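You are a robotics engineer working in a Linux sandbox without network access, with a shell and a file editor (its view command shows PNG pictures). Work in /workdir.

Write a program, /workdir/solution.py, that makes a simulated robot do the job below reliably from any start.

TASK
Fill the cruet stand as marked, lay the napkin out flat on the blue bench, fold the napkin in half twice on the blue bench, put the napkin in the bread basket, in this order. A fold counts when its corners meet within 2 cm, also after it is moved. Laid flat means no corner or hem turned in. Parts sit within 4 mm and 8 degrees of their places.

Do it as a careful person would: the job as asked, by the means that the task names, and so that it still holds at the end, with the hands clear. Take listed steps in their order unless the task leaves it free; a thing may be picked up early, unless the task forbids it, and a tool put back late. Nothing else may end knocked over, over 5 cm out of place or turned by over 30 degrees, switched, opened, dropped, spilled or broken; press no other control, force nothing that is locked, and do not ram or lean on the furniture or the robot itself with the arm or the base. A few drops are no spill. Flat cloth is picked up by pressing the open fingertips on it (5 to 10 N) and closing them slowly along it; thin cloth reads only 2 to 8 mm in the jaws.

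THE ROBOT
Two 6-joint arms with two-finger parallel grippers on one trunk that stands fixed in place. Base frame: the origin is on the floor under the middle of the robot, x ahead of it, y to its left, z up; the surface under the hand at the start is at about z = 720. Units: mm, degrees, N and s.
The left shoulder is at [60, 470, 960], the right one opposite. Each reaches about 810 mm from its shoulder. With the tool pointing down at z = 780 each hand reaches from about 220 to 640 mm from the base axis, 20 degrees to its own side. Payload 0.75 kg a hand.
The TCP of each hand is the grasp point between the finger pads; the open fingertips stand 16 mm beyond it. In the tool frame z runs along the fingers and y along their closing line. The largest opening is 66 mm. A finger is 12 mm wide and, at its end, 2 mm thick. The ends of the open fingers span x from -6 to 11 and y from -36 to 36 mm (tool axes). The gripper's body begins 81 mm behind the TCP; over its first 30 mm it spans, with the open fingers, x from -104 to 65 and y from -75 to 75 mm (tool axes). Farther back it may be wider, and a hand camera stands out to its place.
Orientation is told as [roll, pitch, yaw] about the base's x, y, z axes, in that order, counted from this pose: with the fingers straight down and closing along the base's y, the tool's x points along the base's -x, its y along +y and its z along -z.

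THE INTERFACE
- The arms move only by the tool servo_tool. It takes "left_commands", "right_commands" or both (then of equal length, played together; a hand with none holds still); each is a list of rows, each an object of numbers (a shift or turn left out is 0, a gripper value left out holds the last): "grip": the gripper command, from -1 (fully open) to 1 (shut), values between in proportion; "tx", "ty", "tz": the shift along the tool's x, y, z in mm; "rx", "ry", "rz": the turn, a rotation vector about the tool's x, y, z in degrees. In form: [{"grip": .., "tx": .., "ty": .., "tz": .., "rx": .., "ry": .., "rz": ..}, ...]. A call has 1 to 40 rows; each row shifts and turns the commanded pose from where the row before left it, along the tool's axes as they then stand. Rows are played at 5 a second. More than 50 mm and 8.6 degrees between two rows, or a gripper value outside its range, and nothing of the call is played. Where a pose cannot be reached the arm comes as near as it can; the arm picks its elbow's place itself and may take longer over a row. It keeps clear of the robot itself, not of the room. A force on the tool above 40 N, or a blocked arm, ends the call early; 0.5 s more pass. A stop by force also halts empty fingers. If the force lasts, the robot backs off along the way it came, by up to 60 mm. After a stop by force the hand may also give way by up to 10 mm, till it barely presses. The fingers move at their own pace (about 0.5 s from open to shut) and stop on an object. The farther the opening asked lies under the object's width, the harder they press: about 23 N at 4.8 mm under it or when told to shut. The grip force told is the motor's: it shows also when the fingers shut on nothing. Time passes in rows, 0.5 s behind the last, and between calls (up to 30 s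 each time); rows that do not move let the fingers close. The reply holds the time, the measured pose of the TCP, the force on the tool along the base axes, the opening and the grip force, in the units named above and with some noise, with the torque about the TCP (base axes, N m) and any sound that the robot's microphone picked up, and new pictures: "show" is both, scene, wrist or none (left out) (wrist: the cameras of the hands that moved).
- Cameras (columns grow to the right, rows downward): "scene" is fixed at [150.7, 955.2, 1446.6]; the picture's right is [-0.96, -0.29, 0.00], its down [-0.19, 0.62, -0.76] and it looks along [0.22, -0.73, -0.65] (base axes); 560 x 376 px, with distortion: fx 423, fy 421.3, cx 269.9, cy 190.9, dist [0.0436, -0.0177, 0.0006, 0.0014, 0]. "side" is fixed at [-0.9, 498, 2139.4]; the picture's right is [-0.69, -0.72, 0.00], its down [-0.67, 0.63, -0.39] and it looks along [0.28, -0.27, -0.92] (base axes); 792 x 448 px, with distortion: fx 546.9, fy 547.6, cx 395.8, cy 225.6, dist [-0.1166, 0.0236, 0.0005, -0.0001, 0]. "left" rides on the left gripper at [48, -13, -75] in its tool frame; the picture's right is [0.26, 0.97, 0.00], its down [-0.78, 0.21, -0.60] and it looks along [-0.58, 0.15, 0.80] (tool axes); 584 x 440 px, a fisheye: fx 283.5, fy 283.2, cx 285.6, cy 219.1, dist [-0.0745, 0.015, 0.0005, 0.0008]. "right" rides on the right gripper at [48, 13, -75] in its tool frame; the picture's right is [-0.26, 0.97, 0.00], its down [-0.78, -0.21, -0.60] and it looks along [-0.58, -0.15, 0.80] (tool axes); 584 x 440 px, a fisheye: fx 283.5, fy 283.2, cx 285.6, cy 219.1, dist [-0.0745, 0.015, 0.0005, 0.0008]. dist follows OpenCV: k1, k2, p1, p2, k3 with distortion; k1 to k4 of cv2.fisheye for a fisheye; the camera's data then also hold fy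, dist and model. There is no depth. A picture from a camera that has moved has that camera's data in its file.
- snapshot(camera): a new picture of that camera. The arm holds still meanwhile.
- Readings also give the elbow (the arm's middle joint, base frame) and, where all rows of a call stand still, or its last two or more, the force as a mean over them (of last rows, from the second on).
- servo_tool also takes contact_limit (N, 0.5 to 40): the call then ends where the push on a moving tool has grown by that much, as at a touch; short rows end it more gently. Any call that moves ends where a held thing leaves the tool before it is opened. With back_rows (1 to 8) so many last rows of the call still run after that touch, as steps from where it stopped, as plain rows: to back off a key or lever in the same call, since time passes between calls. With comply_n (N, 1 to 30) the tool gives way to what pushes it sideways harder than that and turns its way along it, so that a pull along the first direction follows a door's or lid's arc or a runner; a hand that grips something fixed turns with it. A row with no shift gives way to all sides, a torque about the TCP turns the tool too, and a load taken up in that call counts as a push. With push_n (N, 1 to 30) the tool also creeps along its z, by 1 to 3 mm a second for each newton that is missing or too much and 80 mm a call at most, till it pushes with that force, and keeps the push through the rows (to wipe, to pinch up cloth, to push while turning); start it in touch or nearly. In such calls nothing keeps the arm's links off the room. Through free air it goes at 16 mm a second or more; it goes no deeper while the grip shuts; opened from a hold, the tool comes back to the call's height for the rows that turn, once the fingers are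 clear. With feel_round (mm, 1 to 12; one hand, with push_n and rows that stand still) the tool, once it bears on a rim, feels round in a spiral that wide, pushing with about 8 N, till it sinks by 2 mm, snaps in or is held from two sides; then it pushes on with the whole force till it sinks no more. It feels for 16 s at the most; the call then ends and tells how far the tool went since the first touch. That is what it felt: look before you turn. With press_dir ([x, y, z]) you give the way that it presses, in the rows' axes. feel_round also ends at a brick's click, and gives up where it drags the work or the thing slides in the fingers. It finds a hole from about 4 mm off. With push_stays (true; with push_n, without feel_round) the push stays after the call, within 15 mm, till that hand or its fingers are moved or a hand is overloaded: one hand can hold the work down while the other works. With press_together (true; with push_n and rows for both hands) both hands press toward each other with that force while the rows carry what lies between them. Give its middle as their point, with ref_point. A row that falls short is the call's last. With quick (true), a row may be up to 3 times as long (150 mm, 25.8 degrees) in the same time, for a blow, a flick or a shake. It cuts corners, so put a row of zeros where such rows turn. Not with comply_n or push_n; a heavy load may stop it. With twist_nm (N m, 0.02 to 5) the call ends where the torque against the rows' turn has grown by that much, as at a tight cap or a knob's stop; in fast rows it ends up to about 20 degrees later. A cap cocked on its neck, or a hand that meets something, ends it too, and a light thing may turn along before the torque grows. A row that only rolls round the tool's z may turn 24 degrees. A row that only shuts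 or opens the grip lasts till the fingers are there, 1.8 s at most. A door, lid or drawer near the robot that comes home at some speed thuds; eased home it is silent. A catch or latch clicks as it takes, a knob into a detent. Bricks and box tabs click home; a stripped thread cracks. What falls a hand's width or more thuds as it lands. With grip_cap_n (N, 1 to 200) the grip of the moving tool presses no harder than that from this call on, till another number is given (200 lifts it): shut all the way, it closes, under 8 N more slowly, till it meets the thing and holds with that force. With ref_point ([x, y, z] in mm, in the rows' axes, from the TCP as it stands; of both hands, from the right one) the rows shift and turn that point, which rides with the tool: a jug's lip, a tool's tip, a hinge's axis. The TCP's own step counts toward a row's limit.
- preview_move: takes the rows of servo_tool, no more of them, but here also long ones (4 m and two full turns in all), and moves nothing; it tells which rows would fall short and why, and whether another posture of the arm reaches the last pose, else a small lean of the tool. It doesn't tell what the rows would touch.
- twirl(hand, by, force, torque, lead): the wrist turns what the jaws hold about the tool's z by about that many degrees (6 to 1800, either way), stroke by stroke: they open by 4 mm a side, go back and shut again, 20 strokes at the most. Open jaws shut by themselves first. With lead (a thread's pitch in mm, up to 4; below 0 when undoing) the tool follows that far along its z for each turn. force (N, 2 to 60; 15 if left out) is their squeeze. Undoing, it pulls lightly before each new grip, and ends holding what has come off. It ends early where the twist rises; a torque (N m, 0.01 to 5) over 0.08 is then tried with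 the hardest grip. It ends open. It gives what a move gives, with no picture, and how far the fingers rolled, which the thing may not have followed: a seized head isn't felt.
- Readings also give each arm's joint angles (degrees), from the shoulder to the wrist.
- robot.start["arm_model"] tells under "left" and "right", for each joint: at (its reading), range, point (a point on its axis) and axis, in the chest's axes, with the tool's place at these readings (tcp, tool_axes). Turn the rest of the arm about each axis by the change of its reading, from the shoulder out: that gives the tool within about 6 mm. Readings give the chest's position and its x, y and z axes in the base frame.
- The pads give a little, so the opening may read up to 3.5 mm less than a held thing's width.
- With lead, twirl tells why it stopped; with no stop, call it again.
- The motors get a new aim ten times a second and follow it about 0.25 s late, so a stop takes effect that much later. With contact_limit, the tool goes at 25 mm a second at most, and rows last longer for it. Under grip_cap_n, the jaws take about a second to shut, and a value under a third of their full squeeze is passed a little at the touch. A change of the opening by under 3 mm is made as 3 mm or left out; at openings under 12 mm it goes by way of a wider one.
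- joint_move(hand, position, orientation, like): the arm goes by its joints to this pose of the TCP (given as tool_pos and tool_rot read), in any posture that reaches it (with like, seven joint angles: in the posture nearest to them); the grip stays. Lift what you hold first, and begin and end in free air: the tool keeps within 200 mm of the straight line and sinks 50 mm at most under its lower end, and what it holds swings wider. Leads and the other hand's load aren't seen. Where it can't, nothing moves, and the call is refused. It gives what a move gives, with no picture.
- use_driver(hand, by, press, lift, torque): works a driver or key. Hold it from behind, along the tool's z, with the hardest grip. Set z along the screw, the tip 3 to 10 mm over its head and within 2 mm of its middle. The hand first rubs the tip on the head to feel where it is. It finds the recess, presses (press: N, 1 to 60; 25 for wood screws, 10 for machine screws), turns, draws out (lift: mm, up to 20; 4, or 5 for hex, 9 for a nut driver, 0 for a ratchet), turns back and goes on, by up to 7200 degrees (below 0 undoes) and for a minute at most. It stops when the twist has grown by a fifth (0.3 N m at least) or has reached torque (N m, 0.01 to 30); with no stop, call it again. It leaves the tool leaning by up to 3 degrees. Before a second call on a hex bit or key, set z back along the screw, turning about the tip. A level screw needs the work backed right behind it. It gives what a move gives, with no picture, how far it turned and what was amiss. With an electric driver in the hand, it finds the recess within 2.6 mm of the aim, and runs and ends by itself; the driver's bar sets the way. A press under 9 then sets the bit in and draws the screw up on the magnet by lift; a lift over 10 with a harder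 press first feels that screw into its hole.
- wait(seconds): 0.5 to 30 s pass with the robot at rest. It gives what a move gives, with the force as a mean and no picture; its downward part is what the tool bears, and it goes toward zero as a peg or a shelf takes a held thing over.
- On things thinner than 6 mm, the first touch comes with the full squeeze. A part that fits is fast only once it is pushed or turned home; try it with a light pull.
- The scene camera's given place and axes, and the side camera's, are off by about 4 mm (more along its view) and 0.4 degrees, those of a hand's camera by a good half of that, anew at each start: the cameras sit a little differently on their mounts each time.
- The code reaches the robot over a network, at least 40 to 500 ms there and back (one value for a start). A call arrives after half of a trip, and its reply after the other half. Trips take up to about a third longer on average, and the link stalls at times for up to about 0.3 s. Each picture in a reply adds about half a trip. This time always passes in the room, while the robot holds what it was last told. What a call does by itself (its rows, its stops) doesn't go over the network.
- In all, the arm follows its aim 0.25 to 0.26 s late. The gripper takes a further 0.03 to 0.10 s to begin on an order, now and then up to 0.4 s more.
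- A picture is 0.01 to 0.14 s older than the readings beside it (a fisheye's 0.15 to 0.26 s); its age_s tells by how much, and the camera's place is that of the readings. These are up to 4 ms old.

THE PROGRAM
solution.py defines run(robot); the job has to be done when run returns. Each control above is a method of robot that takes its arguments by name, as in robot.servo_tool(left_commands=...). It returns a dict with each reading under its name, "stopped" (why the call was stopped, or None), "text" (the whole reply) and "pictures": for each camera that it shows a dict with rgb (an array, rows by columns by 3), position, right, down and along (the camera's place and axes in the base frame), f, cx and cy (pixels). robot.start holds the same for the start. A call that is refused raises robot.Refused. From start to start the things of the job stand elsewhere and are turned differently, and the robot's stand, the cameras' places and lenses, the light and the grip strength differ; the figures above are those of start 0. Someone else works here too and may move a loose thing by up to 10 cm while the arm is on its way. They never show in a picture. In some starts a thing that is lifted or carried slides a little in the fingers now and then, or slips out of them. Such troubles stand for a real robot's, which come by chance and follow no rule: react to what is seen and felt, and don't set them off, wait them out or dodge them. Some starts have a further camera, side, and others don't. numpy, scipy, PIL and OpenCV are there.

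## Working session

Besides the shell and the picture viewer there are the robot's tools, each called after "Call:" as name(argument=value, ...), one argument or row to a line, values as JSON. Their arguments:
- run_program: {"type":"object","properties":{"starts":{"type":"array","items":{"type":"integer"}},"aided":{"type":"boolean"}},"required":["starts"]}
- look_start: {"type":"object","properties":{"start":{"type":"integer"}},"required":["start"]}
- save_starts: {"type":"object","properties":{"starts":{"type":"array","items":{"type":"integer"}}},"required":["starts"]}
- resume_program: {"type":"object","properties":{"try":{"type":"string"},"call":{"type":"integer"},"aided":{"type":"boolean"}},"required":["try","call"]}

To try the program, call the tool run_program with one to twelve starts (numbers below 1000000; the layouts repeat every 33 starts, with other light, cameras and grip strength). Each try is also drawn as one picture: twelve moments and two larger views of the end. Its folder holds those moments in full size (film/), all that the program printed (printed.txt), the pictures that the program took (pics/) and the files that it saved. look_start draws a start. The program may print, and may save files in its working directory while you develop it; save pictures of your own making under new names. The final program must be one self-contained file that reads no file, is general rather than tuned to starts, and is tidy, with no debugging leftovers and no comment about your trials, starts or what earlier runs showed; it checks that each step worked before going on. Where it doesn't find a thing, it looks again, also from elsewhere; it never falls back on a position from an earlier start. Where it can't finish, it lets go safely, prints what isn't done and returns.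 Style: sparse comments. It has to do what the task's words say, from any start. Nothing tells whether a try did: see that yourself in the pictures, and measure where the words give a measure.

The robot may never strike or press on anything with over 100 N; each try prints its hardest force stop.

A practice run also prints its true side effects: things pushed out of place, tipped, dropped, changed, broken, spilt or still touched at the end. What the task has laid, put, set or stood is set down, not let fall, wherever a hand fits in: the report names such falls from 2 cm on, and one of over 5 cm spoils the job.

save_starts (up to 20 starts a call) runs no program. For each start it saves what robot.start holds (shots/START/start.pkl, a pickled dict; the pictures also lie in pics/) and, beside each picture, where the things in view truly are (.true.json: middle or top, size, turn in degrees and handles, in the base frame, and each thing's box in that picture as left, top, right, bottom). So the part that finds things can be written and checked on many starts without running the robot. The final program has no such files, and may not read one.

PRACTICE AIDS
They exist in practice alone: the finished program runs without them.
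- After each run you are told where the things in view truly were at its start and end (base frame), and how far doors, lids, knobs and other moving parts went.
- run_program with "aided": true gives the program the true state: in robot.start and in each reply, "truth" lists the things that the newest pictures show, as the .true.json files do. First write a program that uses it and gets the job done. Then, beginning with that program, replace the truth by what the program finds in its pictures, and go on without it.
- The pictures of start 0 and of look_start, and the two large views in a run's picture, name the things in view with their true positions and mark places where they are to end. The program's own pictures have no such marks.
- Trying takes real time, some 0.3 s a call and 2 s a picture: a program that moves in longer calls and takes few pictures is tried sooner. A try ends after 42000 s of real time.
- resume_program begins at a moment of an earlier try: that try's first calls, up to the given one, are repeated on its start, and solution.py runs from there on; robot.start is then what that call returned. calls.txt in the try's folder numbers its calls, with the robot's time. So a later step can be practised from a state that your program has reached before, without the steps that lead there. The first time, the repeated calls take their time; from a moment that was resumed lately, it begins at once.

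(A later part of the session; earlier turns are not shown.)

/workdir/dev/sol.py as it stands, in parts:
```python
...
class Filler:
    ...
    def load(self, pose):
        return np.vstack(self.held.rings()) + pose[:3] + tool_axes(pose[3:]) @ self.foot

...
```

```bash
cd /workdir/dev; cat parts/55_fill.py; cat devkit.py
```

```text
# ---------------------------------------------------------------- filling the stand

PITCHES = (-20, -30, -10, -5, 0, -40, 10, -50, 20)
LEEWAY = 42.0  # how far the stand or the basket may be slid in all


class Dropped(Exception):
    pass


class Filler:
    def __init__(self, rig, survey):
        self.rig, self.survey, self.room, self.arm = rig, survey, survey.room, rig.left
        self.held = self.foot = None  # the cruet in the hand, and its foot in the tool frame
        self.slid = np.zeros(2)

    def search(self, views):
        room = self.room
        for shift in (None, 80, 0, 160):
            if shift is not None:
                self.survey.find_stand()
                views = self.survey.sweep(shift) + self.survey.sweep(-60)
            for cruet in CRUETS:
                if cruet not in room.feet() and views:
                    foot = spot(cruet, views, room, (170, room.stand[1] - 470), (800, room.stand[1] + 470))
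                    if foot is not None:
                        room.loose[cruet] = foot
            if len(room.feet()) == len(CRUETS):
                return

    def load(self, pose):
        return np.vstack(self.held.rings()) + pose[:3] + tool_axes(pose[3:]) @ self.foot

    def clear(self, poses, width, margin):
        return all(in_reach(self.arm, pose, 2) and self.room.clearance(self.arm, pose, width) > margin
                   and (not self.held or self.room.gap(self.load(pose)).min() > margin) for pose in poses)

    def glide(self, goal, width=None, speed=170):
        """Up, across and down, as low as the things on the way allow."""
        arm = self.arm
        for level in range(int(max(arm.goal[2], goal[2])), 1040, 20) or [max(arm.goal[2], goal[2])]:
            ends = [within_reach(arm, raised(pose, max(0, level - pose[2])), 3) for pose in (arm.goal, goal)]
            steps = int(max(norm(ends[1][:3] - ends[0][:3]) / 25, norm(ends[1][3:] - ends[0][3:]) / 10)) + 2
            if self.clear(np.linspace(*ends, steps), max(arm.width, width or 0), 16):
                break
        self.go(ends[:1], 120)
        self.go([ends[1], goal], speed, width)

    def go(self, route, speed, width=None, **options):
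        stopped = self.rig.move({self.arm: route}, speed, width and {self.arm: grip_for(width)}, **options)
        if self.held and self.arm.width < 2 * self.held.radius - 8:
            raise Dropped()
        if stopped:
            raise Unfinished("the left arm was stopped on its way: " + stopped)

    def best_turn(self, pose, width, rises, without=(), enough=7):
        """The pose turned about the upright so that it has the most room, and that room."""
        arm, best = self.arm, (-99, pose)
        radial = heading(pose[:2] - arm.shoulder[:2])
        for yaw in sorted(range(-160, 161, 10), key=abs):
            turned = np.r_[(pose[:3] - self.pivot) @ about_z(radial + yaw - pose[5]).T + self.pivot, pose[3:5], radial + yaw]
            if best[0] < enough and in_reach(arm, [turned, raised(turned, 70)], 5):
                room = 99
                for rise in rises:
                    if room > best[0]:
                        room = min(room, self.room.clearance(arm, raised(turned, rise), width, without))
                best = max(best, (room, turned), key=lambda entry: entry[0])
        return best

    def grasp_at(self, cruet, foot, pitch):
        self.pivot = foot
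        return self.best_turn(np.r_[foot + (cruet.wall - 1) * UP, 0, pitch, 0], opening(cruet), (0, 25, 55))

    def release_at(self, cruet, pose, foot):
        self.pivot = foot
        return self.best_turn(pose, 2 * cruet.radius + 8, (2, 25, 55), (cruet,))

    def plan(self, cruet, target):
        """The grasp that leaves the most room both where the cruet stands and at the target, and that room."""
        best = (-99, None)
        for pitch in PITCHES:
            room, grasp = self.grasp_at(cruet, self.room.loose[cruet], pitch) if best[0] < 6 else (-99, None)
            if room > best[0]:
                pose = np.r_[target + (cruet.wall - 1) * UP, 0, pitch, 0]
                best = max(best, (min(room, self.release_at(cruet, pose, target)[0]), grasp), key=lambda entry: entry[0])
        return best

    def look_at(self, foot, yaw):
        for distance, slant in itertools.product(range(250, 451, 25), (26, 34, 42, 50)):
            pose = viewpoint(self.arm, foot + 30 * UP, yaw, slant, distance)
            if in_reach(self.arm, pose, 6) and self.clear([pose], 66, 25):
                self.glide(pose, 66, 220)
                return self.rig.look(self.arm)
        return self.survey.see(self.arm, self.survey.overview(self.arm, foot))

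    def check(self, cruet, yaw):
        """Looks at a cruet from near by, and at its neighbours; returns whether they are where they were thought."""
        room = self.room
        view = self.look_at(room.loose[cruet], yaw)
        same = True
        for other, foot in list(room.loose.items()):
            if other is cruet or norm(foot - room.loose.get(cruet, foot)) < 200 and shows(view, room, other):
                found = spot(other, [view], room, foot[:2] - 12, foot[:2] + 13, 3)
                if found is None:
                    same = False
                    del room.loose[other]
                elif other is cruet:
                    room.loose[other] = found
                print("check", other.name, None if found is None else found - foot)
        return same

    def pick(self, cruet, grasp):
        rig, arm = self.rig, self.arm
        self.glide(raised(grasp, cruet.height - cruet.wall + 28), opening(cruet))
        rig.settle([arm], 2, 2)
        self.go([grasp], 70)
        rig.settle([arm], 1.5, 3)
        rig.set_grip({arm: 1}, 5)
        print("width", arm.width, arm.pose() - grasp)
        foot = self.room.loose.pop(cruet)
        if not -5 < arm.width - 2 * cruet.radius < 2:
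            self.let_go(66, 90)
            return False
        view = rig.look(arm)
        position, axes = view.tool
        foot -= axes[:, 1] * (axes[:, 1] @ (foot - position))
        fitted, share = fit_cruet(cruet, [view], at_height(foot, BENCH_Z), (10, 6, 4, 3))
        print("held", round(share, 2), axes.T @ (fitted - foot))
        self.held, self.foot = cruet, axes.T @ ((fitted if share > 0.5 else foot) - position)
        self.debug("grasp", view)
        self.go([raised(arm.goal, 15)], 50)
        return True

    def let_go(self, width, rise):
        self.held = None
        self.rig.set_grip({self.arm: grip_for(width)}, 4)
        self.go([within_reach(self.arm, raised(self.arm.goal, rise), 2)], 70)

    def over(self, foot, pose):
        """The pose, shifted so that the held cruet's foot is at a place."""
        return np.r_[foot - tool_axes(pose[3:]) @ self.foot, pose[3:]]

    def aim(self):
        """Where the hand's camera sees the middle of the well, or None."""
        view = self.rig.look(self.arm)
        self.debug("aim", view)
        hidden = self.room.hidden(view, 4)
        for rings in self.load(self.arm.pose()).reshape(-1, 24, 3):
            paint_hull(hidden, view, rings + 2.5 * unit(rings - rings.mean(0)))
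        sighting = Sighting(view, self.room.stand, hidden, (12, 8, 5, 3, 2, 2))
        print("aim", sighting.count, round(sighting.share, 2))
        if not sighting.sure(30):
            return None
        well = view.position + view.axes @ sighting.axes.T @ (self.held.well - sighting.position)
        print("   well", well - on_stand(self.room.stand, self.held.well))
        return well

    def insert(self):
        """Lowers the held cruet into its well; returns whether it got to the bottom."""
        rig, arm, cruet = self.rig, self.arm, self.held
        seat = self.room.seat(cruet)
        room, pose = self.release_at(cruet, self.over(seat, arm.goal), seat)
        print("place", round(room, 1), pose)
        if room < -1:
            return False
        self.glide(raised(pose, 42), speed=150)
        rig.settle([arm], 1.5, 2)
        well = self.aim()
        for nudge in ([0, 0], [2, 0], [-2, 0]) if well is not None else ():
            self.go([self.over(well + 5 * UP, pose)], 50)
            for _ in range(2):
                rig.settle([arm], 0.6, 4)
                seen = self.aim()
                well = well if seen is None else seen
                mouth = well + about_z(pose[5])[:, :2] @ nudge
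                print("off", (arm.pose() - self.over(mouth, pose))[:3])
                if norm((arm.pose() - self.over(mouth, pose))[:2]) < 0.8:
                    break
                self.go([self.over(mouth + 5 * UP, pose)], 50)
            goal = self.over(mouth - 6 * UP, pose)
            self.go([goal], 25, pressing=True)
            print("in", arm.pose() - goal)
            if arm.pose()[2] < goal[2] + 3.5:
                goal = raised(goal, 7 - STAND_TOP + WELL_FLOOR)
                self.go([goal], 30, pressing=True)
                print("down", arm.pose() - goal)
                if arm.pose()[2] < goal[2] + 5:
                    self.debug("down", rig.look(arm))
                    self.let_go(2 * cruet.radius + 9, cruet.height - cruet.wall + 30)
                    return True
        self.go([raised(pose, 42)], 50)
        return False

    def free_spot(self):
        """A place on the bench with room all round, in easy reach."""
        feet = at_height(Grid((300, 100), (560, 640), 20).points, BENCH_Z).reshape(-1, 3)
        feet = feet[feet[:, 1] > self.room.basket[1] + 490]
        feet = feet[feet[:, 1] < self.room.basket[1] + 760]
        costs = 0.15 * np.abs(norm(feet - self.arm.shoulder) - 480) - np.minimum(self.room.gap(feet + 10 * UP), 120)
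        return feet[np.argmin(costs)]

    def set_down(self):
        cruet, foot = self.held, self.free_spot()
        pose = self.release_at(cruet, self.over(foot, self.arm.goal), foot)[1]
        self.glide(raised(pose, 25), speed=150)
        self.go([raised(pose, -2)], 30, pressing=True)
        self.let_go(opening(cruet), cruet.height - cruet.wall + 30)
        self.room.loose[cruet] = foot

    def slide_stand(self, shift):
        """Draws the stand along the bench by its ring, within the leeway."""
        rig, arm, room = self.rig, self.arm, self.room
        ring = at_height(on_stand(room.stand, np.r_[HANDLE, 0]), HANDLE_TOP - 8)
        rim = on_stand(room.stand, box_surface((-85, 85), (-70, 70), (0, 0), 15))
        for share in np.linspace(1, 0, 21):
            step = np.r_[share * shift, 0]
            if norm(self.slid + step[:2]) <= LEEWAY and room.gap(rim + step, ["stand"] + room.seated).min() > 8:
                break
        if norm(step) < 8:
            return
        radial = heading(ring - arm.shoulder)
        pose = np.r_[ring, 0, 0, radial + (room.stand[2] - radial) % 180 - 90]
        self.glide(raised(pose, 45), 24)
        self.go([pose], 60)
        rig.settle([arm], 1.5, 3)
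        rig.set_grip({arm: 1}, 4)
        print("ring", arm.width, step)
        gripped = 1.5 < arm.width < 12
        if gripped:
            self.go([pose + np.r_[step + 2 * UP, 0, 0, 0]], 35, pressing=True)
            self.go([raised(arm.pose(), -1)], 35, pressing=True)
        self.let_go(24, 60)
        self.survey.find_stand()
        if gripped:
            self.slid += step[:2]
        print("slid", self.slid)

    def make_way(self):
        """Draws the stand out from under the robot's deck, where that leaves the hand no room."""
        lack = 250 - min(self.room.seat(cruet)[0] for cruet in CRUETS if cruet not in self.room.seated)
        if lack > 8:
            self.slide_stand(np.array([min(lack, LEEWAY), 0]))

    def next_move(self):
        """The cruet to take next, its grasp, and whether it can go straight to its well."""
        room, plans = self.room, []
        for cruet in CRUETS:
            if cruet in room.loose:
                space, grasp = self.plan(cruet, room.seat(cruet))
                print("plan", cruet.name, round(space, 1), grasp)
                if space > 3.5:
                    return cruet, grasp, True
                spare, other = self.plan(cruet, self.free_spot())
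                if spare > 3.5 and norm(room.loose[cruet] - self.free_spot()) > 60 and cruet not in self.relayed:
                    return cruet, other, False
                plans += [(space, cruet, grasp)] if space > -1 else []
        return (*max(plans, key=lambda plan: plan[0])[1:], True) if plans else (None, None, False)

    def fill(self, views):
        room, self.relayed = self.room, []
        self.search(views)
        for _ in range(20):
            if len(room.seated) == len(CRUETS):
                return
            if len(room.feet()) < len(CRUETS):
                self.search([])
            self.make_way()
            cruet, grasp, direct = self.next_move()
            if cruet is None:
                break
            before = room.loose[cruet]
            try:
                if self.check(cruet, grasp[5]) and self.pick(cruet, grasp + np.r_[room.loose[cruet] - before, 0, 0, 0]):
                    if direct and self.insert():
                        room.seated.append(cruet)
                    else:
                        self.relayed += [] if direct else [cruet]
                        self.set_down()
                        self.survey.find_stand()
            except Dropped:
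                print("dropped", self.rig.reply["stopped"])
                self.let_go(66, 40)
        raise Unfinished("not in the cruet stand: " + ", ".join(c.name for c in CRUETS if c not in room.seated))


def opening(cruet):
    return min(66, 2 * cruet.radius + 18)


def shows(view, room, cruet):
    """Whether nothing known hides the cruet in this picture."""
    pixels = view.project(np.vstack(cruet.rings(8)) + room.loose[cruet])
    return sample(room.hidden(view, but=cruet), pixels, 1).max() == 0
import pickle, numpy as np, cv2, copy
import sol
from sol import *
np.set_printoptions(suppress=True,linewidth=200,precision=1)
def T(r): return {t['name']+('_top' if 'top' in t else ''):t for t in r.get('truth',[])}
def save(name,obj): pickle.dump(obj,open(name,'wb'))
def png(name,im): cv2.imwrite(name,np.ascontiguousarray(im[...,::-1]) if im.ndim==3 else im)
def inside(P,stand,Tr):
    t=Tr['cruet stand']; P=np.array(P,float)
    return (P-[*t['centre'][:2],0])@about_z(stand[2]-t['yaw']).T+[*stand[:2],0]
LOG=[]
def watch(g,limit=8):
    play=g.play
    def p(paths,grips=None,pressing=False,**k):
        st=play(paths,grips,pressing,**k)
        for a,path in paths.items():
            e=a.pose()-path[-1]; LOG.append((a.name,len(path),st,pressing or bool(k),e))
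            if not st and not k and not pressing and (norm(e[:3])>limit or norm(e[3:])>5): print('OFF',a.name,g.reply['time_s'],path[-1],e,round(a.posture(path[-1])[1]))
        return st
    g.play=p
def strip(g):
    g.robot=None; g.__dict__.pop('play',None); g.__dict__.pop('look',None); g.reply=None
def keep(g,S,name='state.pkl',**more):
    """state for resume_program"""
    d=dict(g.__dict__); 
    for k in ('robot','play','look','reply'): d.pop(k,None)
    sg=S.calibration.sightings
    for s,_ in sg: s.view.rgb=s.view.rgb[:1,:1]
    save(name,dict(rig=d,cal=S.calibration,**more))
def back(robot,path,cls=None):
    d=pickle.load(open(path if '/' in path[:1] else '/workdir/runs/%s/state.pkl'%path,'rb'))
    g=Rig.__new__(Rig); g.__dict__.update(d['rig']); g.robot=robot
    S=(cls or Survey)(g); S.calibration=d['cal']; g.wait(0.5); watch(g)
    for a in g.arms:
        if not hasattr(a,'command'): a.assume(a.__dict__.pop('drag'))
    return g,S,d
def tru(g):
    """all truth via a fixed camera"""
    out={}
    for c in g.fixed: out.update(T(g.robot.snapshot(camera=c)))
    return out
class Nap:
    def __init__(s,g,S,T0): s.g,s.S,s.T0=g,S,T0
    def __call__(s,tag=None):
        t=T(s.g.robot.snapshot(camera='side' if 'side' in s.g.fixed else 'scene')).get('napkin') or tru(s.g).get('napkin')
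        if not t: print(tag,'not in view'); return None
        oc=inside(t['own_corners'],s.S.calibration.stand,s.T0); s.t=t
        if tag: print(tag,oc.round().astype(int).tolist(),t['lies_open'],t['top_z'],{k:v for k,v in t.items() if k not in('box','centre','corners','lies_open','name','own_corners','top_z')} or '')
        return oc
def setup(robot,path):
    g,S,d=back(robot,path); T0=d['T0']; C=S.calibration
    room=Room(C); b=inside(T0['bread basket']['centre'],C.stand,T0); room.basket=np.r_[b[:2],C.stand[2]-T0['cruet stand']['yaw']]; room.ledge=b[0]+85+262
    return g,S,T0,room,Nap(g,S,T0)
def orth(v,grid,z=722):
    px=v.project(at_height(grid.points,z)); return sample(v.rgb,px), sample(blind(v),px,1)==0
def topview(views,oc=None,low=(190,-130),high=(700,330),step=1.0,z=722):
    """x up, y left; the mean of the views"""
    grid=Grid(low,high,step); acc=0; w=1e-6
    for v in views:
        im,ok=orth(v,grid,z); acc=acc+im*ok[...,None].astype(float); w=w+ok
    im=(acc/w[...,None]).astype(np.uint8)
    f=lambda p:tuple(int(round(k)) for k in (np.array(grid.shape)-1-grid.cell(np.array(p,float)))[::-1])
    im=np.ascontiguousarray(im[::-1,::-1])
    for x in range(200,701,100): cv2.putText(im,str(x),(0,f([x,0])[1]+4),0,.4,(255,255,0),1)
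    for y in range(-300,401,100): cv2.putText(im,str(y),(f([0,y])[0]-10,10),0,.4,(255,255,0),1)
    for x in range(200,701,50):
        for y in range(-300,401,50): cv2.circle(im,f([x,y]),1,(255,255,0),-1)
    if oc is not None:
        for k,p in enumerate(oc): cv2.circle(im,f(p),3,(0,255,0),1); cv2.putText(im,str(k),f(p),0,.5,(0,255,0),1)
    return im
def draw(N,oc=None,low=(190,-150),high=(700,350),marks=(),view=None):
    im=topview(N.views if view is None else [N.views[view]],oc,low,high)
    f=lambda p:np.round(np.array([high[1]-1-p[1],high[0]-1-p[0]])).astype(np.int32)
    if N.area: cv2.polylines(im,[np.array([f(p) for p in N.outline])],True,(0,0,0),1)
    if N.area:
        for c in N.corners:
            cv2.line(im,tuple(map(int,f(c.tip))),tuple(map(int,f(c.tip+38*toward(c.inward)))),(255,0,255),2)
            cv2.putText(im,'%d/%d'%(100*c.trueness,c.opening),tuple(map(int,f(c.tip-22*toward(c.inward))+[-22,4])),0,.45,(255,255,255),1)
    for p in marks: cv2.drawMarker(im,tuple(map(int,f(p))),(255,0,255),cv2.MARKER_CROSS,12,2)
    return im
def offline(run):
    import glob
    d=pickle.load(open(glob.glob('/workdir/runs/%s*/state.pkl'%run)[0],'rb')); C=d['cal']; T0=d['T0']
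    room=Room(C); b=inside(T0['bread basket']['centre'],C.stand,T0); room.basket=np.r_[b[:2],C.stand[2]-T0['cruet stand']['yaw']]; room.ledge=b[0]+85+262
    return room,pickle.load(open(glob.glob('/workdir/runs/%s*/log.pkl'%run)[0],'rb'))
def dry(run):
    import glob
    d=pickle.load(open(glob.glob('/workdir/runs/%s*/state.pkl'%run)[0],'rb')); g=Rig.__new__(Rig); g.__dict__.update(d['rig'])
    S=Survey(g); S.calibration=C=d['cal']; T0=d['T0']
    room=Room(C); b=inside(T0['bread basket']['centre'],C.stand,T0); room.basket=np.r_[b[:2],C.stand[2]-T0['cruet stand']['yaw']]; room.ledge=b[0]+85+262
    return g,S,room
class Shots:
    """numbered pictures + a log of views with the true corners"""
    def __init__(s,g,H,room,nap): s.g,s.H,s.room,s.nap,s.k,s.log=g,H,room,nap,0,[]; H.debug=s.debug; s.pics=()
    def put(s,im): png('top%02d.png'%s.k,im); s.k+=1
    def debug(s,tag):
        s.nap(tag)
        if tag in s.pics: s.put(s.g.look('scene').rgb)
    def __call__(s,target=None,tag='free'):
        V=s.H.look(np.array([400,s.H.middle] if target is None else target,float)); oc=s.nap(tag); N=Napkin(V,s.room)
        m=s.H.middle; s.put(draw(N,oc,(180,m-230),(660,m+230),view=int(m<0 or 1))); s.log.append(dict(views=V,oc=oc)); save('log.pkl',s.log); return N,oc
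def gaps(oc): return {(i,j):(oc[i]-oc[j]).round().astype(int).tolist() for i in range(4) for j in range(i) if norm(oc[i]-oc[j])<80}
def shear(oc):
    a=(oc[0]-oc[1]+oc[3]-oc[2])[:2]; b=(oc[2]-oc[1]+oc[3]-oc[0])[:2]; return round(90-np.degrees(np.arccos(unit(a)@unit(b))),1),round(norm(a)/2),round(norm(b)/2)

class Pics:
    def __init__(s,limit=60): s.k=0; s.limit=limit
    def put(s,im):
        if s.k<s.limit: png('top%02d.png'%s.k,im)
        s.k+=1
    def held(s,view,c,foot,axis):
        im=view.rgb.copy(); fr=Rotation.align_vectors([axis],[UP])[0].as_matrix()
        for z in (0,c.wall/2):
            for p in view.project((c.radius*circle(36)+z*UP)@fr.T+foot): cv2.circle(im,tuple(np.clip(p,-999,999).round().astype(int).tolist()),1,(255,0,255),-1)
        s.put(im[:380,60:524])
def seated(g):
    Tr=tru(g); t=Tr['cruet stand']; out=[]
    for c in CRUETS:
        if c.name not in Tr: out.append('?'); continue
        e=Tr[c.name]; d=np.array(e['centre'])-on_stand(np.r_[t['centre'][:2],t['yaw']],c.well)
        out.append('%s %.0f z%.0f t%d'%(c.name[:3],norm(d[:2]),e['foot_top_z'][0],e['tilt']))
    return ' | '.join(out)
import contextlib,io
@contextlib.contextmanager
def quiet(name='out.txt'):
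    with open(name,'a',buffering=1) as f, contextlib.redirect_stdout(f): yield

class HeldLog:
    def __init__(s,g,S,F): s.g,s.S,s.F,s.log=g,S,F,[]
    def __call__(s,tag,view):
        Tr=T(s.g.robot.snapshot(camera='left')); c=s.F.held
        if 'cruet stand' in Tr: s.T0=Tr
        e=Tr.get(c.name); v=copy.copy(view); v.__dict__.pop('tones',None); v.arm=copy.copy(view.arm)
        p=inside(e['centre'],s.ref[0],s.ref[1]) if e else None
        if e: print('  TRUE',tag,c.name,view.tool[1].T@(p-view.tool[0]),e['tilt'],e['foot_top_z'])
        s.log.append((tag,c.name,v,s.F.foot,e,p))
```

```bash
cd /workdir/dev; cat parts/60_napkin.py parts/70_cloth.py; cat x_stow.py
```

```text
# ---------------------------------------------------------------- seeing the napkin

SIDE = 326.0
CHECK = 32.0


def hues(rgb):
    """Redness against green, and warmth against blue."""
    r, g, b = np.moveaxis(rgb, -1, 0) + 4
    return (r - g) / (r + g), (r - b) / (r + b), (g - b) / (g + b)


def spread_out(values, known, sigma):
    """Fills a raster from its known cells."""
    known = known.astype(np.float32)
    blur = lambda image: cv2.GaussianBlur(image, (0, 0), sigma)
    return (blur(values * known) + 1e-3 * np.median(values[known > 0])) / (blur(known) + 1e-3)


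def cloth_in(view, grid, room, z):
    """For each cell: whether this picture shows cloth there, and whether it shows the cell at all."""
    points = at_height(grid.points, z)
    pixels = view.project(points)
    rgb = sample(smooth(view, 0.5), pixels)
    hidden = room.hidden(view, 4)
    paint_hull(hidden, view, on_stand(room.stand, box_surface((-85, 85), (-70, 70), (-26, 0), 200)))
    shown = (sample(hidden, pixels, 1) == 0) & (room.before_ledge(points) > 6)
    red, warm, yellow = hues(rgb)
    checks = shown & (red > 0.24) & (yellow < 0.4 * red) & (rgb[..., 0] > 45)
    checks = cv2.morphologyEx(checks.astype(np.uint8), cv2.MORPH_OPEN, disc(2 / grid.step))
    if checks.sum() * grid.step ** 2 < 200:
        return np.zeros(grid.shape, bool), shown, red
    distance = ndimage.distance_transform_edt(checks == 0) * grid.step
    near = shown & (distance < 18) & (warm > -0.08)
    whites = near & (red < np.percentile(red[near], 25))
    white, tint = np.median(warm[whites]), np.median(yellow[whites])
    bench = spread_out(warm, shown & (distance > 30) & (warm < white - 0.03), 12 / grid.step)
    cloth = shown & (distance < 45) & (warm > (white + bench) / 2) & (yellow < tint + 0.06 + 0.3 * np.maximum(red, 0))
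    return cloth, shown, red


class Corner:
    """A tip of the outline; trueness tells how well it and its checks match a flat corner of the napkin."""

    def __init__(self, napkin, index):
        outline = napkin.outline
        self.tip = outline[index]
        near = napkin.inner[norm(napkin.inner - self.tip) < 55]
        self.inward = heading(near.mean(0) - self.tip)
        self.opening = len(near) * 9 / (np.pi * 55 ** 2) * 360
        fits = [self.match(napkin, self.inward + turned) for turned in range(-16, 17, 4)]
        self.trueness, point, inward = max(fits, key=lambda fit: fit[0])
        if self.trueness > 0.55:
            self.tip, self.inward = point, inward

    def match(self, napkin, inward):
        axes = np.array([toward(inward - 45), toward(inward + 45)])
        steps = np.arange(-27, 80, 2.0)
        points = self.tip + np.stack(np.meshgrid(steps, steps, indexing="ij"), -1) @ axes
        cloth, red = (napkin.grid.read(image, points) for image in (napkin.mask.astype(np.float32), napkin.red))
        u, v = np.meshgrid(*[np.arange(-15, 64, 2.0)] * 2, indexing="ij")
        inside = ((u > 0) & (v > 0)).astype(np.float32)
        total = lambda image, weight: cv2.matchTemplate(image, weight.astype(np.float32), cv2.TM_CCORR)
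        wrong = (inside.sum() - total(cloth, inside) + total(cloth, 1 - inside)) / inside.sum()
        spread = np.sqrt(np.maximum(total(red ** 2, inside) - total(red, inside) ** 2 / inside.sum(), 1e-3))
        checks = sum(np.abs(total(red, unit((inside * np.sin(2 * np.pi * w / CHECK)).ravel()).reshape(u.shape)))
                     for w in (u, v)) / spread / np.sqrt(2)
        score = checks - 2 * wrong
        cell = np.array(np.unravel_index(np.argmax(score), score.shape))
        return score.max(), self.tip + (2 * cell - 12) @ axes, inward


class Napkin:
    """The napkin's outline on the bench, from pictures taken at different places."""

    def __init__(self, views, room, z=BENCH_Z + 3):
        self.grid = grid = Grid((150, -480), (780, 520), 1.0)
        self.views = views
        masks, shown, reds = map(np.array, zip(*(cloth_in(view, grid, room, z) for view in views)))
        mask = (masks.any(0) & (masks | ~shown).all(0)).astype(np.uint8)
        mask = cv2.morphologyEx(cv2.morphologyEx(mask, cv2.MORPH_CLOSE, disc(2)), cv2.MORPH_OPEN, disc(2))
        contours = cv2.findContours(mask, cv2.RETR_EXTERNAL, cv2.CHAIN_APPROX_NONE)[0]
        self.area = max(map(cv2.contourArea, contours), default=0)
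        if self.area:
            contour = max(contours, key=cv2.contourArea)
            self.mask = cv2.drawContours(np.zeros_like(mask), [contour], 0, 1, -1)
            self.outline = grid.point(contour[:, 0, ::-1])
            self.inner = grid.points[::3, ::3][self.mask[::3, ::3] > 0]
            self.middle = self.inner.mean(0)
            nearness = shown / np.array([norm(at_height(grid.points, z) - view.position) ** 6 for view in views])
            self.red = ((reds * nearness).sum(0) / (nearness.sum(0) + 1e-30)).astype(np.float32)

    def corners(self):
        kernel = disc(28).astype(np.float32)
        filled = self.grid.read(cv2.filter2D(self.mask.astype(np.float32), -1, kernel / kernel.sum()), self.outline)
        tips = (filled < 0.42) & (filled <= ndimage.minimum_filter1d(filled, 61, mode="wrap"))
        return [Corner(self, index) for index in np.flatnonzero(tips & ~np.roll(tips, 1))]


# ---------------------------------------------------------------- handling the napkin

BITE = 45.0
INSET = 38.0
HANG = 285.0
HEM = 17.0


class Hold:
    """A pinch at a point; its fingers close along a heading, which leads into the cloth."""

    def __init__(self, arm, point, inward, yaw, pitch, width=BITE):
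        self.arm, self.point, self.inward = arm, np.asarray(point, float), inward
        self.yaw, self.pitch, self.width = yaw, pitch, width
        self.spin, self.last_pitch = 0, pitch
        self.shut = self.point + width / 2 * toward(inward)

    def pose(self, xy, height=0, spin=0, pitch=None):
        yaw = self.yaw + spin
        axes = tool_axes([0, self.pitch if pitch is None else pitch, yaw])
        return tipped(at_height(xy, TOUCH_Z + height), axes, yaw)

    def carried(self, xy, height, spin=0, pitch=None):
        return leaned(self.arm, self.pose(xy, height, spin, pitch))


class Hands:
    def __init__(self, rig, survey, room):
        self.rig, self.survey, self.room = rig, survey, room
        self.shots = []

    def look(self, target):
        arms = self.rig.arms
        self.rig.travel({arm: [within_reach(arm, raised(arm.goal, max(0, 930 - arm.goal[2])), 3),
                               self.survey.overview(arm, target)] for arm in arms}, 220, {arm: -1 for arm in arms})
        return [self.rig.look(arm) for arm in arms]

    def level_pitches(self, arm, xy, yaw, width):
        """The tilts at which both fingertips can be set on a point, the least first."""
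        for pitch in sorted(range(-42, 43, 6), key=abs):
            pose = tipped(at_height(xy, TOUCH_Z), tool_axes([0, pitch, yaw]), yaw)
            if in_reach(arm, pose, 4) and self.room.clearance(arm, pose, width) > 5:
                yield pitch

    def holds(self, arm, point, inward, width=BITE, leeway=(0,), tilts=1):
        """Possible pinches at a point, with their costs, the cheapest first."""
        radial, found = heading(point - arm.shoulder[:2]), []
        for off, flip in itertools.product(leeway, (0, 180)):
            yaw = radial + wrap(inward + off - 90 + flip - radial)
            for pitch in itertools.islice(self.level_pitches(arm, point, yaw, width), tilts):
                cost = abs(off) + 0.7 * abs(pitch) + 0.1 * abs(yaw - radial)
                found.append((cost, Hold(arm, point, inward + off, yaw, pitch, width)))
        return sorted(found, key=lambda entry: entry[0])

    def pairs(self, options):
        """Pinches for both hands that leave each other room."""
        for pair in sorted(itertools.product(*options), key=lambda pair: pair[0][0] + pair[1][0]):
            holds = [hold for _, hold in pair]
            if between_hands(self.rig.arms, [hold.pose(hold.point) for hold in holds], holds[0].width) > 14:
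                yield holds

    def touch_down(self, poses, force=7):
        """Lowers the fingertips till both bear on what is under them; returns the goals that keep them so."""
        pushes = {arm: arm.give(-(force[arm] if isinstance(force, dict) else force) * UP) for arm in poses}
        goals = {arm: pose + pushes[arm] for arm, pose in poses.items()}
        for _ in range(6):
            self.rig.move({arm: [goal] for arm, goal in goals.items()}, 40, pressing=True)
            done = True
            for arm, pose in poses.items():
                now = arm.pose()
                held, roll = now[2] - goals[arm][2], pose[3] - now[3]
                if held < -0.6 * pushes[arm][2]:
                    goals[arm][2], done = now[2] + pushes[arm][2], False
                if abs(roll) > 0.2:
                    goals[arm][3], done = goals[arm][3] + roll, False
            if done:
                break
        return goals

    def work_jaws(self, goals, inward, width):
        """Shuts or opens the jaws on the bench; the finger that lies toward inward stands still."""
        travel = max(abs(width - arm.width) for arm in goals)
        done = np.r_[np.linspace(0, 1, int(travel / 4.5) + 2)[1:], 1, 1]
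        paths, grips = {}, {}
        for arm, goal in goals.items():
            closing = tool_axes(goal[3:])[:, 1]
            shift = closing * np.sign(closing[:2] @ inward[arm]) * (arm.width - width) / 2
            paths[arm] = goal + done[:, None] * np.r_[shift, 0, 0, 0]
            grips[arm] = arm.grip + done * (grip_for(width) - arm.grip)
        self.rig.play(paths, grips, pressing=True)

    def unload(self, arms):
        self.rig.play({arm: [raised(arm.pose(), rise) for rise in (-2, 1, 1, 1, 3)] for arm in arms}, pressing=True)

    def pinch(self, poses, inward, width):
        """Presses the open fingertips on the cloth and gathers it between them."""
        rig = self.rig
        rig.travel({arm: [within_reach(arm, raised(pose, 180) + [0, 40 * arm.side, 0, 0, 0, 0], 4), raised(pose, 60)]
                    for arm, pose in poses.items()}, 220, {arm: grip_for(width) for arm in poses})
        rig.travel({arm: [raised(pose, 12)] for arm, pose in poses.items()}, 90)
        rig.settle(list(poses), 1.5, 3)
        goals = self.touch_down(poses)
        print("touch", [(tip_of(arm.pose()) - tip_of(pose)).round(1) for arm, pose in poses.items()])
        self.work_jaws(goals, inward, 0)
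        self.unload(poses)
        print("pinch", [(arm.width, tip_of(arm.pose()).round(1)) for arm in poses])

    def fits(self, route, width=4):
        arms = self.rig.arms
        return all(all(map(in_reach, arms, poses, (3, 3))) and between_hands(arms, poses, width) > 10
                   and min(map(self.room.clearance, arms, poses, (width, width))) > 4 for poses in route)

    def carry(self, route, speed=150, **options):
        return self.rig.move(dict(zip(self.rig.arms, zip(*route))), speed, **options)

    def bar(self, holds, middle, span, height, across=90, share=1):
        """Poses for both hands with their fingertips on a level line, by that share turned for laying."""
        return [hold.carried(np.asarray(middle) + hold.arm.side * span / 2 * toward(across), height, share * hold.spin,
                             hold.pitch + share * (hold.last_pitch - hold.pitch)) for hold in holds]

    def lay_route(self, holds, span, way):
        """From hanging to lying; it drags the hem a little where it first touches."""
        bar = lambda x, height: self.bar(holds, [x, self.middle], span, height)
        for last in range(575, 500, -15) if way > 0 else range(275, 340, 10):
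            pitches = [next(self.level_pitches(hold.arm, [last, self.middle + hold.arm.side * span / 2],
                                               hold.yaw + hold.spin, 25), None) for hold in holds]
            if None in pitches:
                continue
            for hold, pitch in zip(holds, pitches):
                hold.last_pitch = pitch
            for first in range(215, 260, 15) if way > 0 else range(625, 540, -15):
                route = [bar(first, HANG + 15), bar(first + way * 70, HANG - 28), bar(last, 10)]
                if self.fits(route):
                    return route
        return None

    def plan_spread(self, corners, way):
        arms = self.rig.arms
        options = [self.holds(arm, corner.tip + INSET * toward(corner.inward), corner.inward,
                              leeway=(0, 15, -15, 30, -30, 45, -45))[:6] for arm, corner in zip(arms, corners)]
        for holds in self.pairs(options):
            for hold, corner in zip(holds, corners):
                hold.spin = wrap(90 + 90 * way + hold.arm.side * way * 45 - corner.inward)
            if not self.lay_route(holds, 250, way):
                continue
            line, middle = holds[0].shut - holds[1].shut, (holds[0].shut + holds[1].shut) / 2
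            route = [self.bar(holds, middle + f * ([420, self.middle] - middle), norm(line) - 6 * f, 60 + 280 * f,
                              heading(line) + f * wrap(90 - heading(line)), f) for f in np.linspace(0, 1, 5)]
            if self.fits(route):
                return holds, route
        return None

    def stretch(self, holds, span):
        arms = self.rig.arms
        for want in np.arange(span + 6, 345, 12):
            stopped = self.carry([self.bar(holds, [420, self.middle], want, 340)], 60, pressing=True)
            span = norm(tip_of(arms[0].pose()) - tip_of(arms[1].pose()))
            if stopped or want - span > 5:
                break
        print("span", span.round(), want.round(), [arm.width for arm in arms])
        return span - 2

    def spread(self, holds, route, way):
        rig, arms = self.rig, self.rig.arms
        self.pinch({hold.arm: hold.pose(hold.point) for hold in holds},
                   {hold.arm: toward(hold.inward) for hold in holds}, BITE)
        self.carry(route[:1], 90)
        if min(arm.width for arm in arms) < 1.2:
            raise Unfinished("miss")
        self.carry(route[1:])
        span = self.stretch(holds, norm(holds[0].shut - holds[1].shut))
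        lay = self.lay_route(holds, span, way)
        self.carry([[raised(pose, 20) for pose in lay[0]], lay[0]])
        rig.settle(arms, 4, 2)
        self.debug("start")
        self.carry(lay[1:], 120)
        self.debug("laid")
        goals = self.touch_down({arm: raised(pose, -10) for arm, pose in zip(arms, lay[-1])}, 4)
        self.work_jaws(goals, {hold.arm: toward(hold.inward + hold.spin) for hold in holds}, BITE + 4)
        rig.travel({arm: [within_reach(arm, raised(arm.pose(), 70), 3)] for arm in arms})

    def touches(self, arm, points, beside=None):
        """Ways to lead the shut fingertips through points on the bench, the most upright first."""
        radial, found = heading(np.mean(points, 0) - arm.shoulder[:2]), []
        leans = [np.zeros(3)] + [np.r_[tilt * toward(radial + 90 + way), 0]
                                 for tilt in (10, 20, 30, 40) for way in range(0, 360, 45)]
        for yaw in radial + np.array([0, 45, -45, 90, -90, 135, -135]):
            route, cost = [], 0.1 * abs(yaw - radial)
            for xy in points:
                for lean in leans:
                    pose = tipped(at_height(xy, TOUCH_Z), turn(lean) @ tool_axes([0, 0, yaw]), yaw)
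                    if in_reach(arm, pose, 4) and self.room.clearance(arm, pose, 4) > 5 and (
                            beside is None or between_hands((arm, self.rig.other(arm)), (pose, beside), 4) > 15):
                        route.append(pose)
                        cost += norm(lean) / len(points)
                        break
            if len(route) == len(points):
                found.append((cost, np.array(route)))
        return sorted(found, key=lambda entry: entry[0])

    def bear_down(self, poses, forces):
        """Sets shut fingertips on the bench; returns by how much each goal lies off its pose."""
        rig = self.rig
        rig.travel({arm: [within_reach(arm, raised(pose, 130) + [0, 40 * arm.side, 0, 0, 0, 0], 4), raised(pose, 14)]
                    for arm, pose in poses.items()},
                   200, {arm: 1 for arm in poses})
        rig.settle(list(poses), 3, 2)
        goals = self.touch_down(poses, forces)
        return {arm: goals[arm] - pose for arm, pose in poses.items()}

    def stroke(self, tracks, force=4):
        """Draws the cloth along the bench under shut fingertips, through each hand's points."""
        rig = self.rig
        routes = {arm: self.touches(arm, points)[0][1] for arm, points in tracks.items()}
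        offsets = self.bear_down({arm: route[0] for arm, route in routes.items()}, force)
        starts = {arm: tip_of(arm.pose()) - tip_of(route[0]) for arm, route in routes.items()}
        rig.move({arm: route[1:] + offsets[arm] for arm, route in routes.items()}, 50, pressing=True)
        for _ in range(2):
            lags = {arm: (tip_of(route[-1]) + starts[arm] - tip_of(arm.pose()))[:2] for arm, route in routes.items()}
            print("lags", list(lags.values()))
            if max(map(norm, lags.values())) > 2:
                rig.move({arm: [arm.goal + np.r_[np.clip(lags[arm], -5, 5), 0, 0, 0, 0]] for arm in routes}, 50, pressing=True)
        self.unload(routes)
        rig.travel({arm: [within_reach(arm, raised(arm.pose(), 70), 3)] for arm in routes})

    def free(self, middle, across, length, depth, margin=3):
        """Whether a rectangle of bench is clear; its length runs along across."""
        local = box_surface((-length / 2, length / 2), (-depth / 2, depth / 2), (0, 0), 20)
        points = local @ about_z(across).T + at_height(middle, BENCH_Z + 10)
        return self.room.gap(points).min() > margin and points[:, 0].min() > self.room.front

    def fold_route(self, holds, end, across, ahead, drag):
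        """Lifts a ridge till both halves hang, and lays them down behind it."""
        line, middle = holds[0].point - holds[1].point, (holds[0].point + holds[1].point) / 2
        span, hang = norm(line), SIDE / 2 - holds[0].width / 2
        start = end - (hang + drag) * ahead
        if not self.free((start + end) / 2 + 10 * ahead, across, span + 2 * HEM, hang + drag + 20):
            return None
        for hold in holds:
            hold.spin = across - heading(line)
        bar = lambda at, height, share=1: self.bar(holds, at, span, height, across - (1 - share) * holds[0].spin, share)
        route = [bar(middle, 50, 0), bar(middle, hang + 45, 0)]
        route += [bar(middle + f * (start - middle), hang + 45, f) for f in (0.25, 0.5, 0.75, 1)]
        route += [bar(start, hang + 18), bar(start + (drag + 20) * ahead, hang - 25), bar(end - 10 * ahead, 20), bar(end, 8)]
        route += [bar(end + 25 * ahead, 11), bar(end + 25 * ahead, 70)]
        return route if self.fits(route[::-1][:2], 22) and self.fits(route[::-1][2:]) else None

    def plan_fold(self, points, width, places):
        line = heading(points[0] - points[1])
        options = [self.holds(arm, point, line + 90, width, tilts=9) for arm, point in zip(self.rig.arms, points)]
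        pairs, kinds = [], set()
        for holds in self.pairs(options):
            kind = tuple(round(hold.yaw) for hold in holds)
            if kind not in kinds:
                kinds.add(kind)
                pairs.append(holds)
        for place, holds in itertools.product(places, pairs):
            route = self.fold_route(holds, *place)
            if route:
                print("fold", place, [(round(h.yaw), h.pitch) for h in holds])
                return holds, route
        return None

    def fold(self, holds, route):
        rig, arms = self.rig, self.rig.arms
        self.pinch({hold.arm: hold.pose(hold.point) for hold in holds}, {arm: np.zeros(2) for arm in arms}, holds[0].width)
        self.carry(route[:2], 80)
        print([arm.width for arm in arms])
        self.carry(route[2:7], 120)
        rig.settle(arms, 3, 2)
        self.debug("start")
        self.carry(route[7:10], 90)
        self.debug("laid")
        rig.set_grip({arm: grip_for(22) for arm in arms}, 2)
        rig.travel(dict(zip(arms, zip(*route[10:]))), 80)

    def first_places(self):
        places = [(abs(side) + 0.5 * abs(x - 400) + 3 * tilt + 2 * (60 - drag) + 0.3 * abs(self.middle + side), x, side, tilt, far, drag)
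                  for x in range(370, 461, 15) for side in range(-60, 91, 15) for tilt in (5, 15, 25, 35) for far in (1, -1)
                  for drag in (60, 40, 25)]
        for _, x, side, tilt, far, drag in sorted(places):
            across = 90 - far * (90 - tilt)
            ahead = toward(90 + far * tilt)
            yield np.array([x, self.middle + side]) + 60 * ahead, across, ahead, drag

    def second_places(self):
        for drag, x, y in itertools.product((60, 40), (290, 305), (0, -20, 20, -40, 40, -60, 60)):
            yield np.array([x, np.clip(0, self.middle - 45, self.middle + 45) + y]), 90, toward(180), drag
import sys; sys.path.insert(0,'/workdir/dev')
from devkit import *
def run(robot):
    g,S,T0,room,nap=setup(robot,'041_start0'); L,R=g.arms; H=Hands(g,S,room); k=0
    W=52
    d=toward(180); xy=np.array([436-W/2,-36.])
    c,pose=H.pinch_poses(R,xy,180,W,(0,))[0]
    pose=tipped(tip_of(pose),turn([0,np.degrees(3/W),0])@tool_axes(pose[3:]),pose[5])
    g.travel({L:[S.parking(L)],R:[raised(pose,150)]},220); g.travel({R:[raised(pose,50)]})
    H.pinch({R:pose},{R:d},W)
    at=lambda xy,h:leaning(R,np.r_[xy,720+h],pose[5])
    here=xy+W/2*d; b=room.basket[:2]; e=toward(135)
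    g.move({R:[at(here,25)]},60); print(R.width); nap('up')
    g.move({R:[at(here+40*e,100),at(here+80*e,235)]},100); print(R.width); nap('high')
    end=b+[90-42,-90+24]
    g.move({R:[at(b+95*e,235)]},130); g.wait(1); png('top0.png',g.look('scene').rgb)
    g.move({R:[at(b+95*e,200),at(b+35*e,160),at(end,26)]},90); g.wait(0.5); print(R.width); nap('over')
    H.floor[R]+=6
    goals=H.touch_down({R:at(end,13)},3)
    f=np.linspace(0,1,5)[1:]
    g.play({R:[goals[R]+np.r_[-x*12*d,0,0,0,0] for x in f]},{R:1+f*(grip_for(28)-1)},pressing=True)
    g.travel({R:[at(end-12*d,70)]},80); g.wait(.5); nap('free'); png('top1.png',g.look(R).rgb)
    p=end+12*d
    g.travel({R:[at(p,70),at(p,25)]},80,{R:1}); g.settle([R],2,2)
    goals=H.touch_down({R:at(p,13)},4); f=np.linspace(0,1,11)[1:]
    g.play({R:[goals[R]+np.r_[-x*31*d,0,0,0,0] for x in f]},{R:1+f*(grip_for(62)-1)},pressing=True)
    g.travel({R:[raised(R.pose(),60)]}); g.wait(.5); nap('spread'); png('top2.png',g.look(R).rgb)
    S.go(R,H.overview(R,room.basket)); g.wait(0.5); v=g.look(R); oc=nap('free')
    png('top3.png',topview([v],oc,(190,-400),(560,0),z=730))
```

```bash
cd /workdir/dev; ls; cat build.sh last.sh sh.py; python3 - <<'E'
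import json,glob
t=json.load(open('/workdir/shots/0/pics/'+[f for f in __import__('os').listdir('/workdir/shots/0/pics') if 'scene' in f and 'true' in f][0]))
for e in (t if isinstance(t,list) else t.get('things',t)):
    print({k:v for k,v in e.items() if k!='box'})
E
tail -5 ../runs/055_start0/calls.txt; ls ../runs/055_start0; du -sh ../runs; df -h /workdir | tail -1
```

```text
__pycache__
a1.py
a2.py
a3.py
a4.py
a5.py
a6.py
a7.py
a8.py
a9.py
b1.py
b2.py
b3.py
b4.py
b5.py
b6.py
b7.py
b8.py
build.sh
c1.py
c2.py
c3.py
c4.py
c5.py
c6.py
c7.py
cal.pkl
common.py
d1.py
devkit.py
e1.py
e2.py
e3.py
f1.py
f2.py
f3.py
f4.py
f5.py
fric.pkl
kin.py
last.sh
o.png
o2.png
obs.pkl
old_70.py
parts
s_left.png
s_right.png
s_scene.png
s_side.png
sh.py
show.py
sol.py
trk.py
x_stow.py
zoom.py
#!/bin/sh
cd /workdir/dev; cat parts/*.py > sol.py; python3 -m py_compile sol.py
#!/bin/sh
cd /workdir; r=$(ls runs | tail -1); date +%T; echo $r; tail -1 runs/$r/calls.txt
cd dev; python3 - "$r" "${1:-3}" "${2:-1}" <<'P'
import sys,glob,cv2
from common import sheet
f=sorted(glob.glob('/workdir/runs/%s/top*.png'%sys.argv[1]))
sheet([cv2.imread(x)[...,::-1] for x in f],min(len(f),int(sys.argv[2])),'o.png',float(sys.argv[3]))
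P
import sys,glob,cv2
from common import sheet
r,a,b,cols,sc=sys.argv[1],int(sys.argv[2]),int(sys.argv[3]),int(sys.argv[4]),float(sys.argv[5])
f=sorted(glob.glob('/workdir/runs/%s/top*.png'%r))[a:b]
ims=[]
for k,x in enumerate(f):
    im=cv2.imread(x); cv2.putText(im,str(a+k),(4,22),0,.8,(0,255,255),2); ims.append(im[...,::-1])
sheet(ims,min(len(f),cols),'/workdir/dev/o.png',sc)
{'name': 'cruet stand', 'centre': [320.0, 361.0, 798.0], 'size': [170.0, 140.0, 156.0], 'yaw': -67.0, 'tilt': 0, 'foot_top_z': [720.0, 876.0]}
{'name': 'oil flask', 'centre': [430.0, 620.0, 783.0], 'size': [50.0, 50.0, 126.0], 'yaw': -153.0, 'tilt': 0, 'foot_top_z': [720.0, 846.0]}
{'name': 'vinegar flask', 'centre': [584.0, 507.0, 783.0], 'size': [50.0, 50.0, 126.0], 'yaw': 114.0, 'tilt': 0, 'foot_top_z': [720.0, 846.0]}
{'name': 'salt shaker', 'centre': [603.0, 321.0, 752.0], 'size': [34.0, 34.0, 64.0], 'yaw': -137.0, 'tilt': 0, 'foot_top_z': [720.0, 784.0]}
{'name': 'pepper shaker', 'centre': [499.0, 333.0, 752.0], 'size': [34.0, 34.0, 64.0], 'yaw': 139.0, 'tilt': 0, 'foot_top_z': [720.0, 784.0]}
{'name': 'toothpick pot', 'centre': [489.0, 464.0, 753.0], 'size': [34.0, 34.0, 67.0], 'yaw': 77.0, 'tilt': 0, 'foot_top_z': [720.0, 787.0]}
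{'name': 'napkin', 'centre': [479.0, 103.0, 743.0], 'corners': [[580.0, 41.0, 724.0], [587.0, 137.0, 721.0], [467.0, 248.0, 722.0], [402.0, 60.0, 725.0]], 'top_z': 789.0, 'own_corners': [[418.0, 142.0, 724.0], [473.0, 30.0, 730.0], [584.0, 75.0, 725.0], [467.0, 248.0, 722.0]], 'lies_open': 0.25}
{'name': 'blue bench', 'top': [440.0, 110.0, 720.0], 'size': [1280.0, 530.0], 'yaw': -90.0}
{'name': 'bread basket', 'top': [355.0, -210.0, 726.0], 'size': [224.0, 224.0], 'yaw': -90.0}
{'name': 'bread basket', 'centre': [355.0, -210.0, 735.0], 'size': [250.0, 250.0, 30.0], 'yaw': -90.0, 'tilt': 0, 'foot_top_z': [720.0, 750.0]}
288 292.4 s servo_tool
289 292.4 s snapshot
290 292.5 s snapshot
291 292.6 s snapshot
292 292.7 s snapshot
calls.txt
film
film.png
log.pkl
out.txt
pics
printed.txt
solution.py
state.pkl
1.9G	../runs
/dev/vda        252G  3.6G   78G   5% /
```

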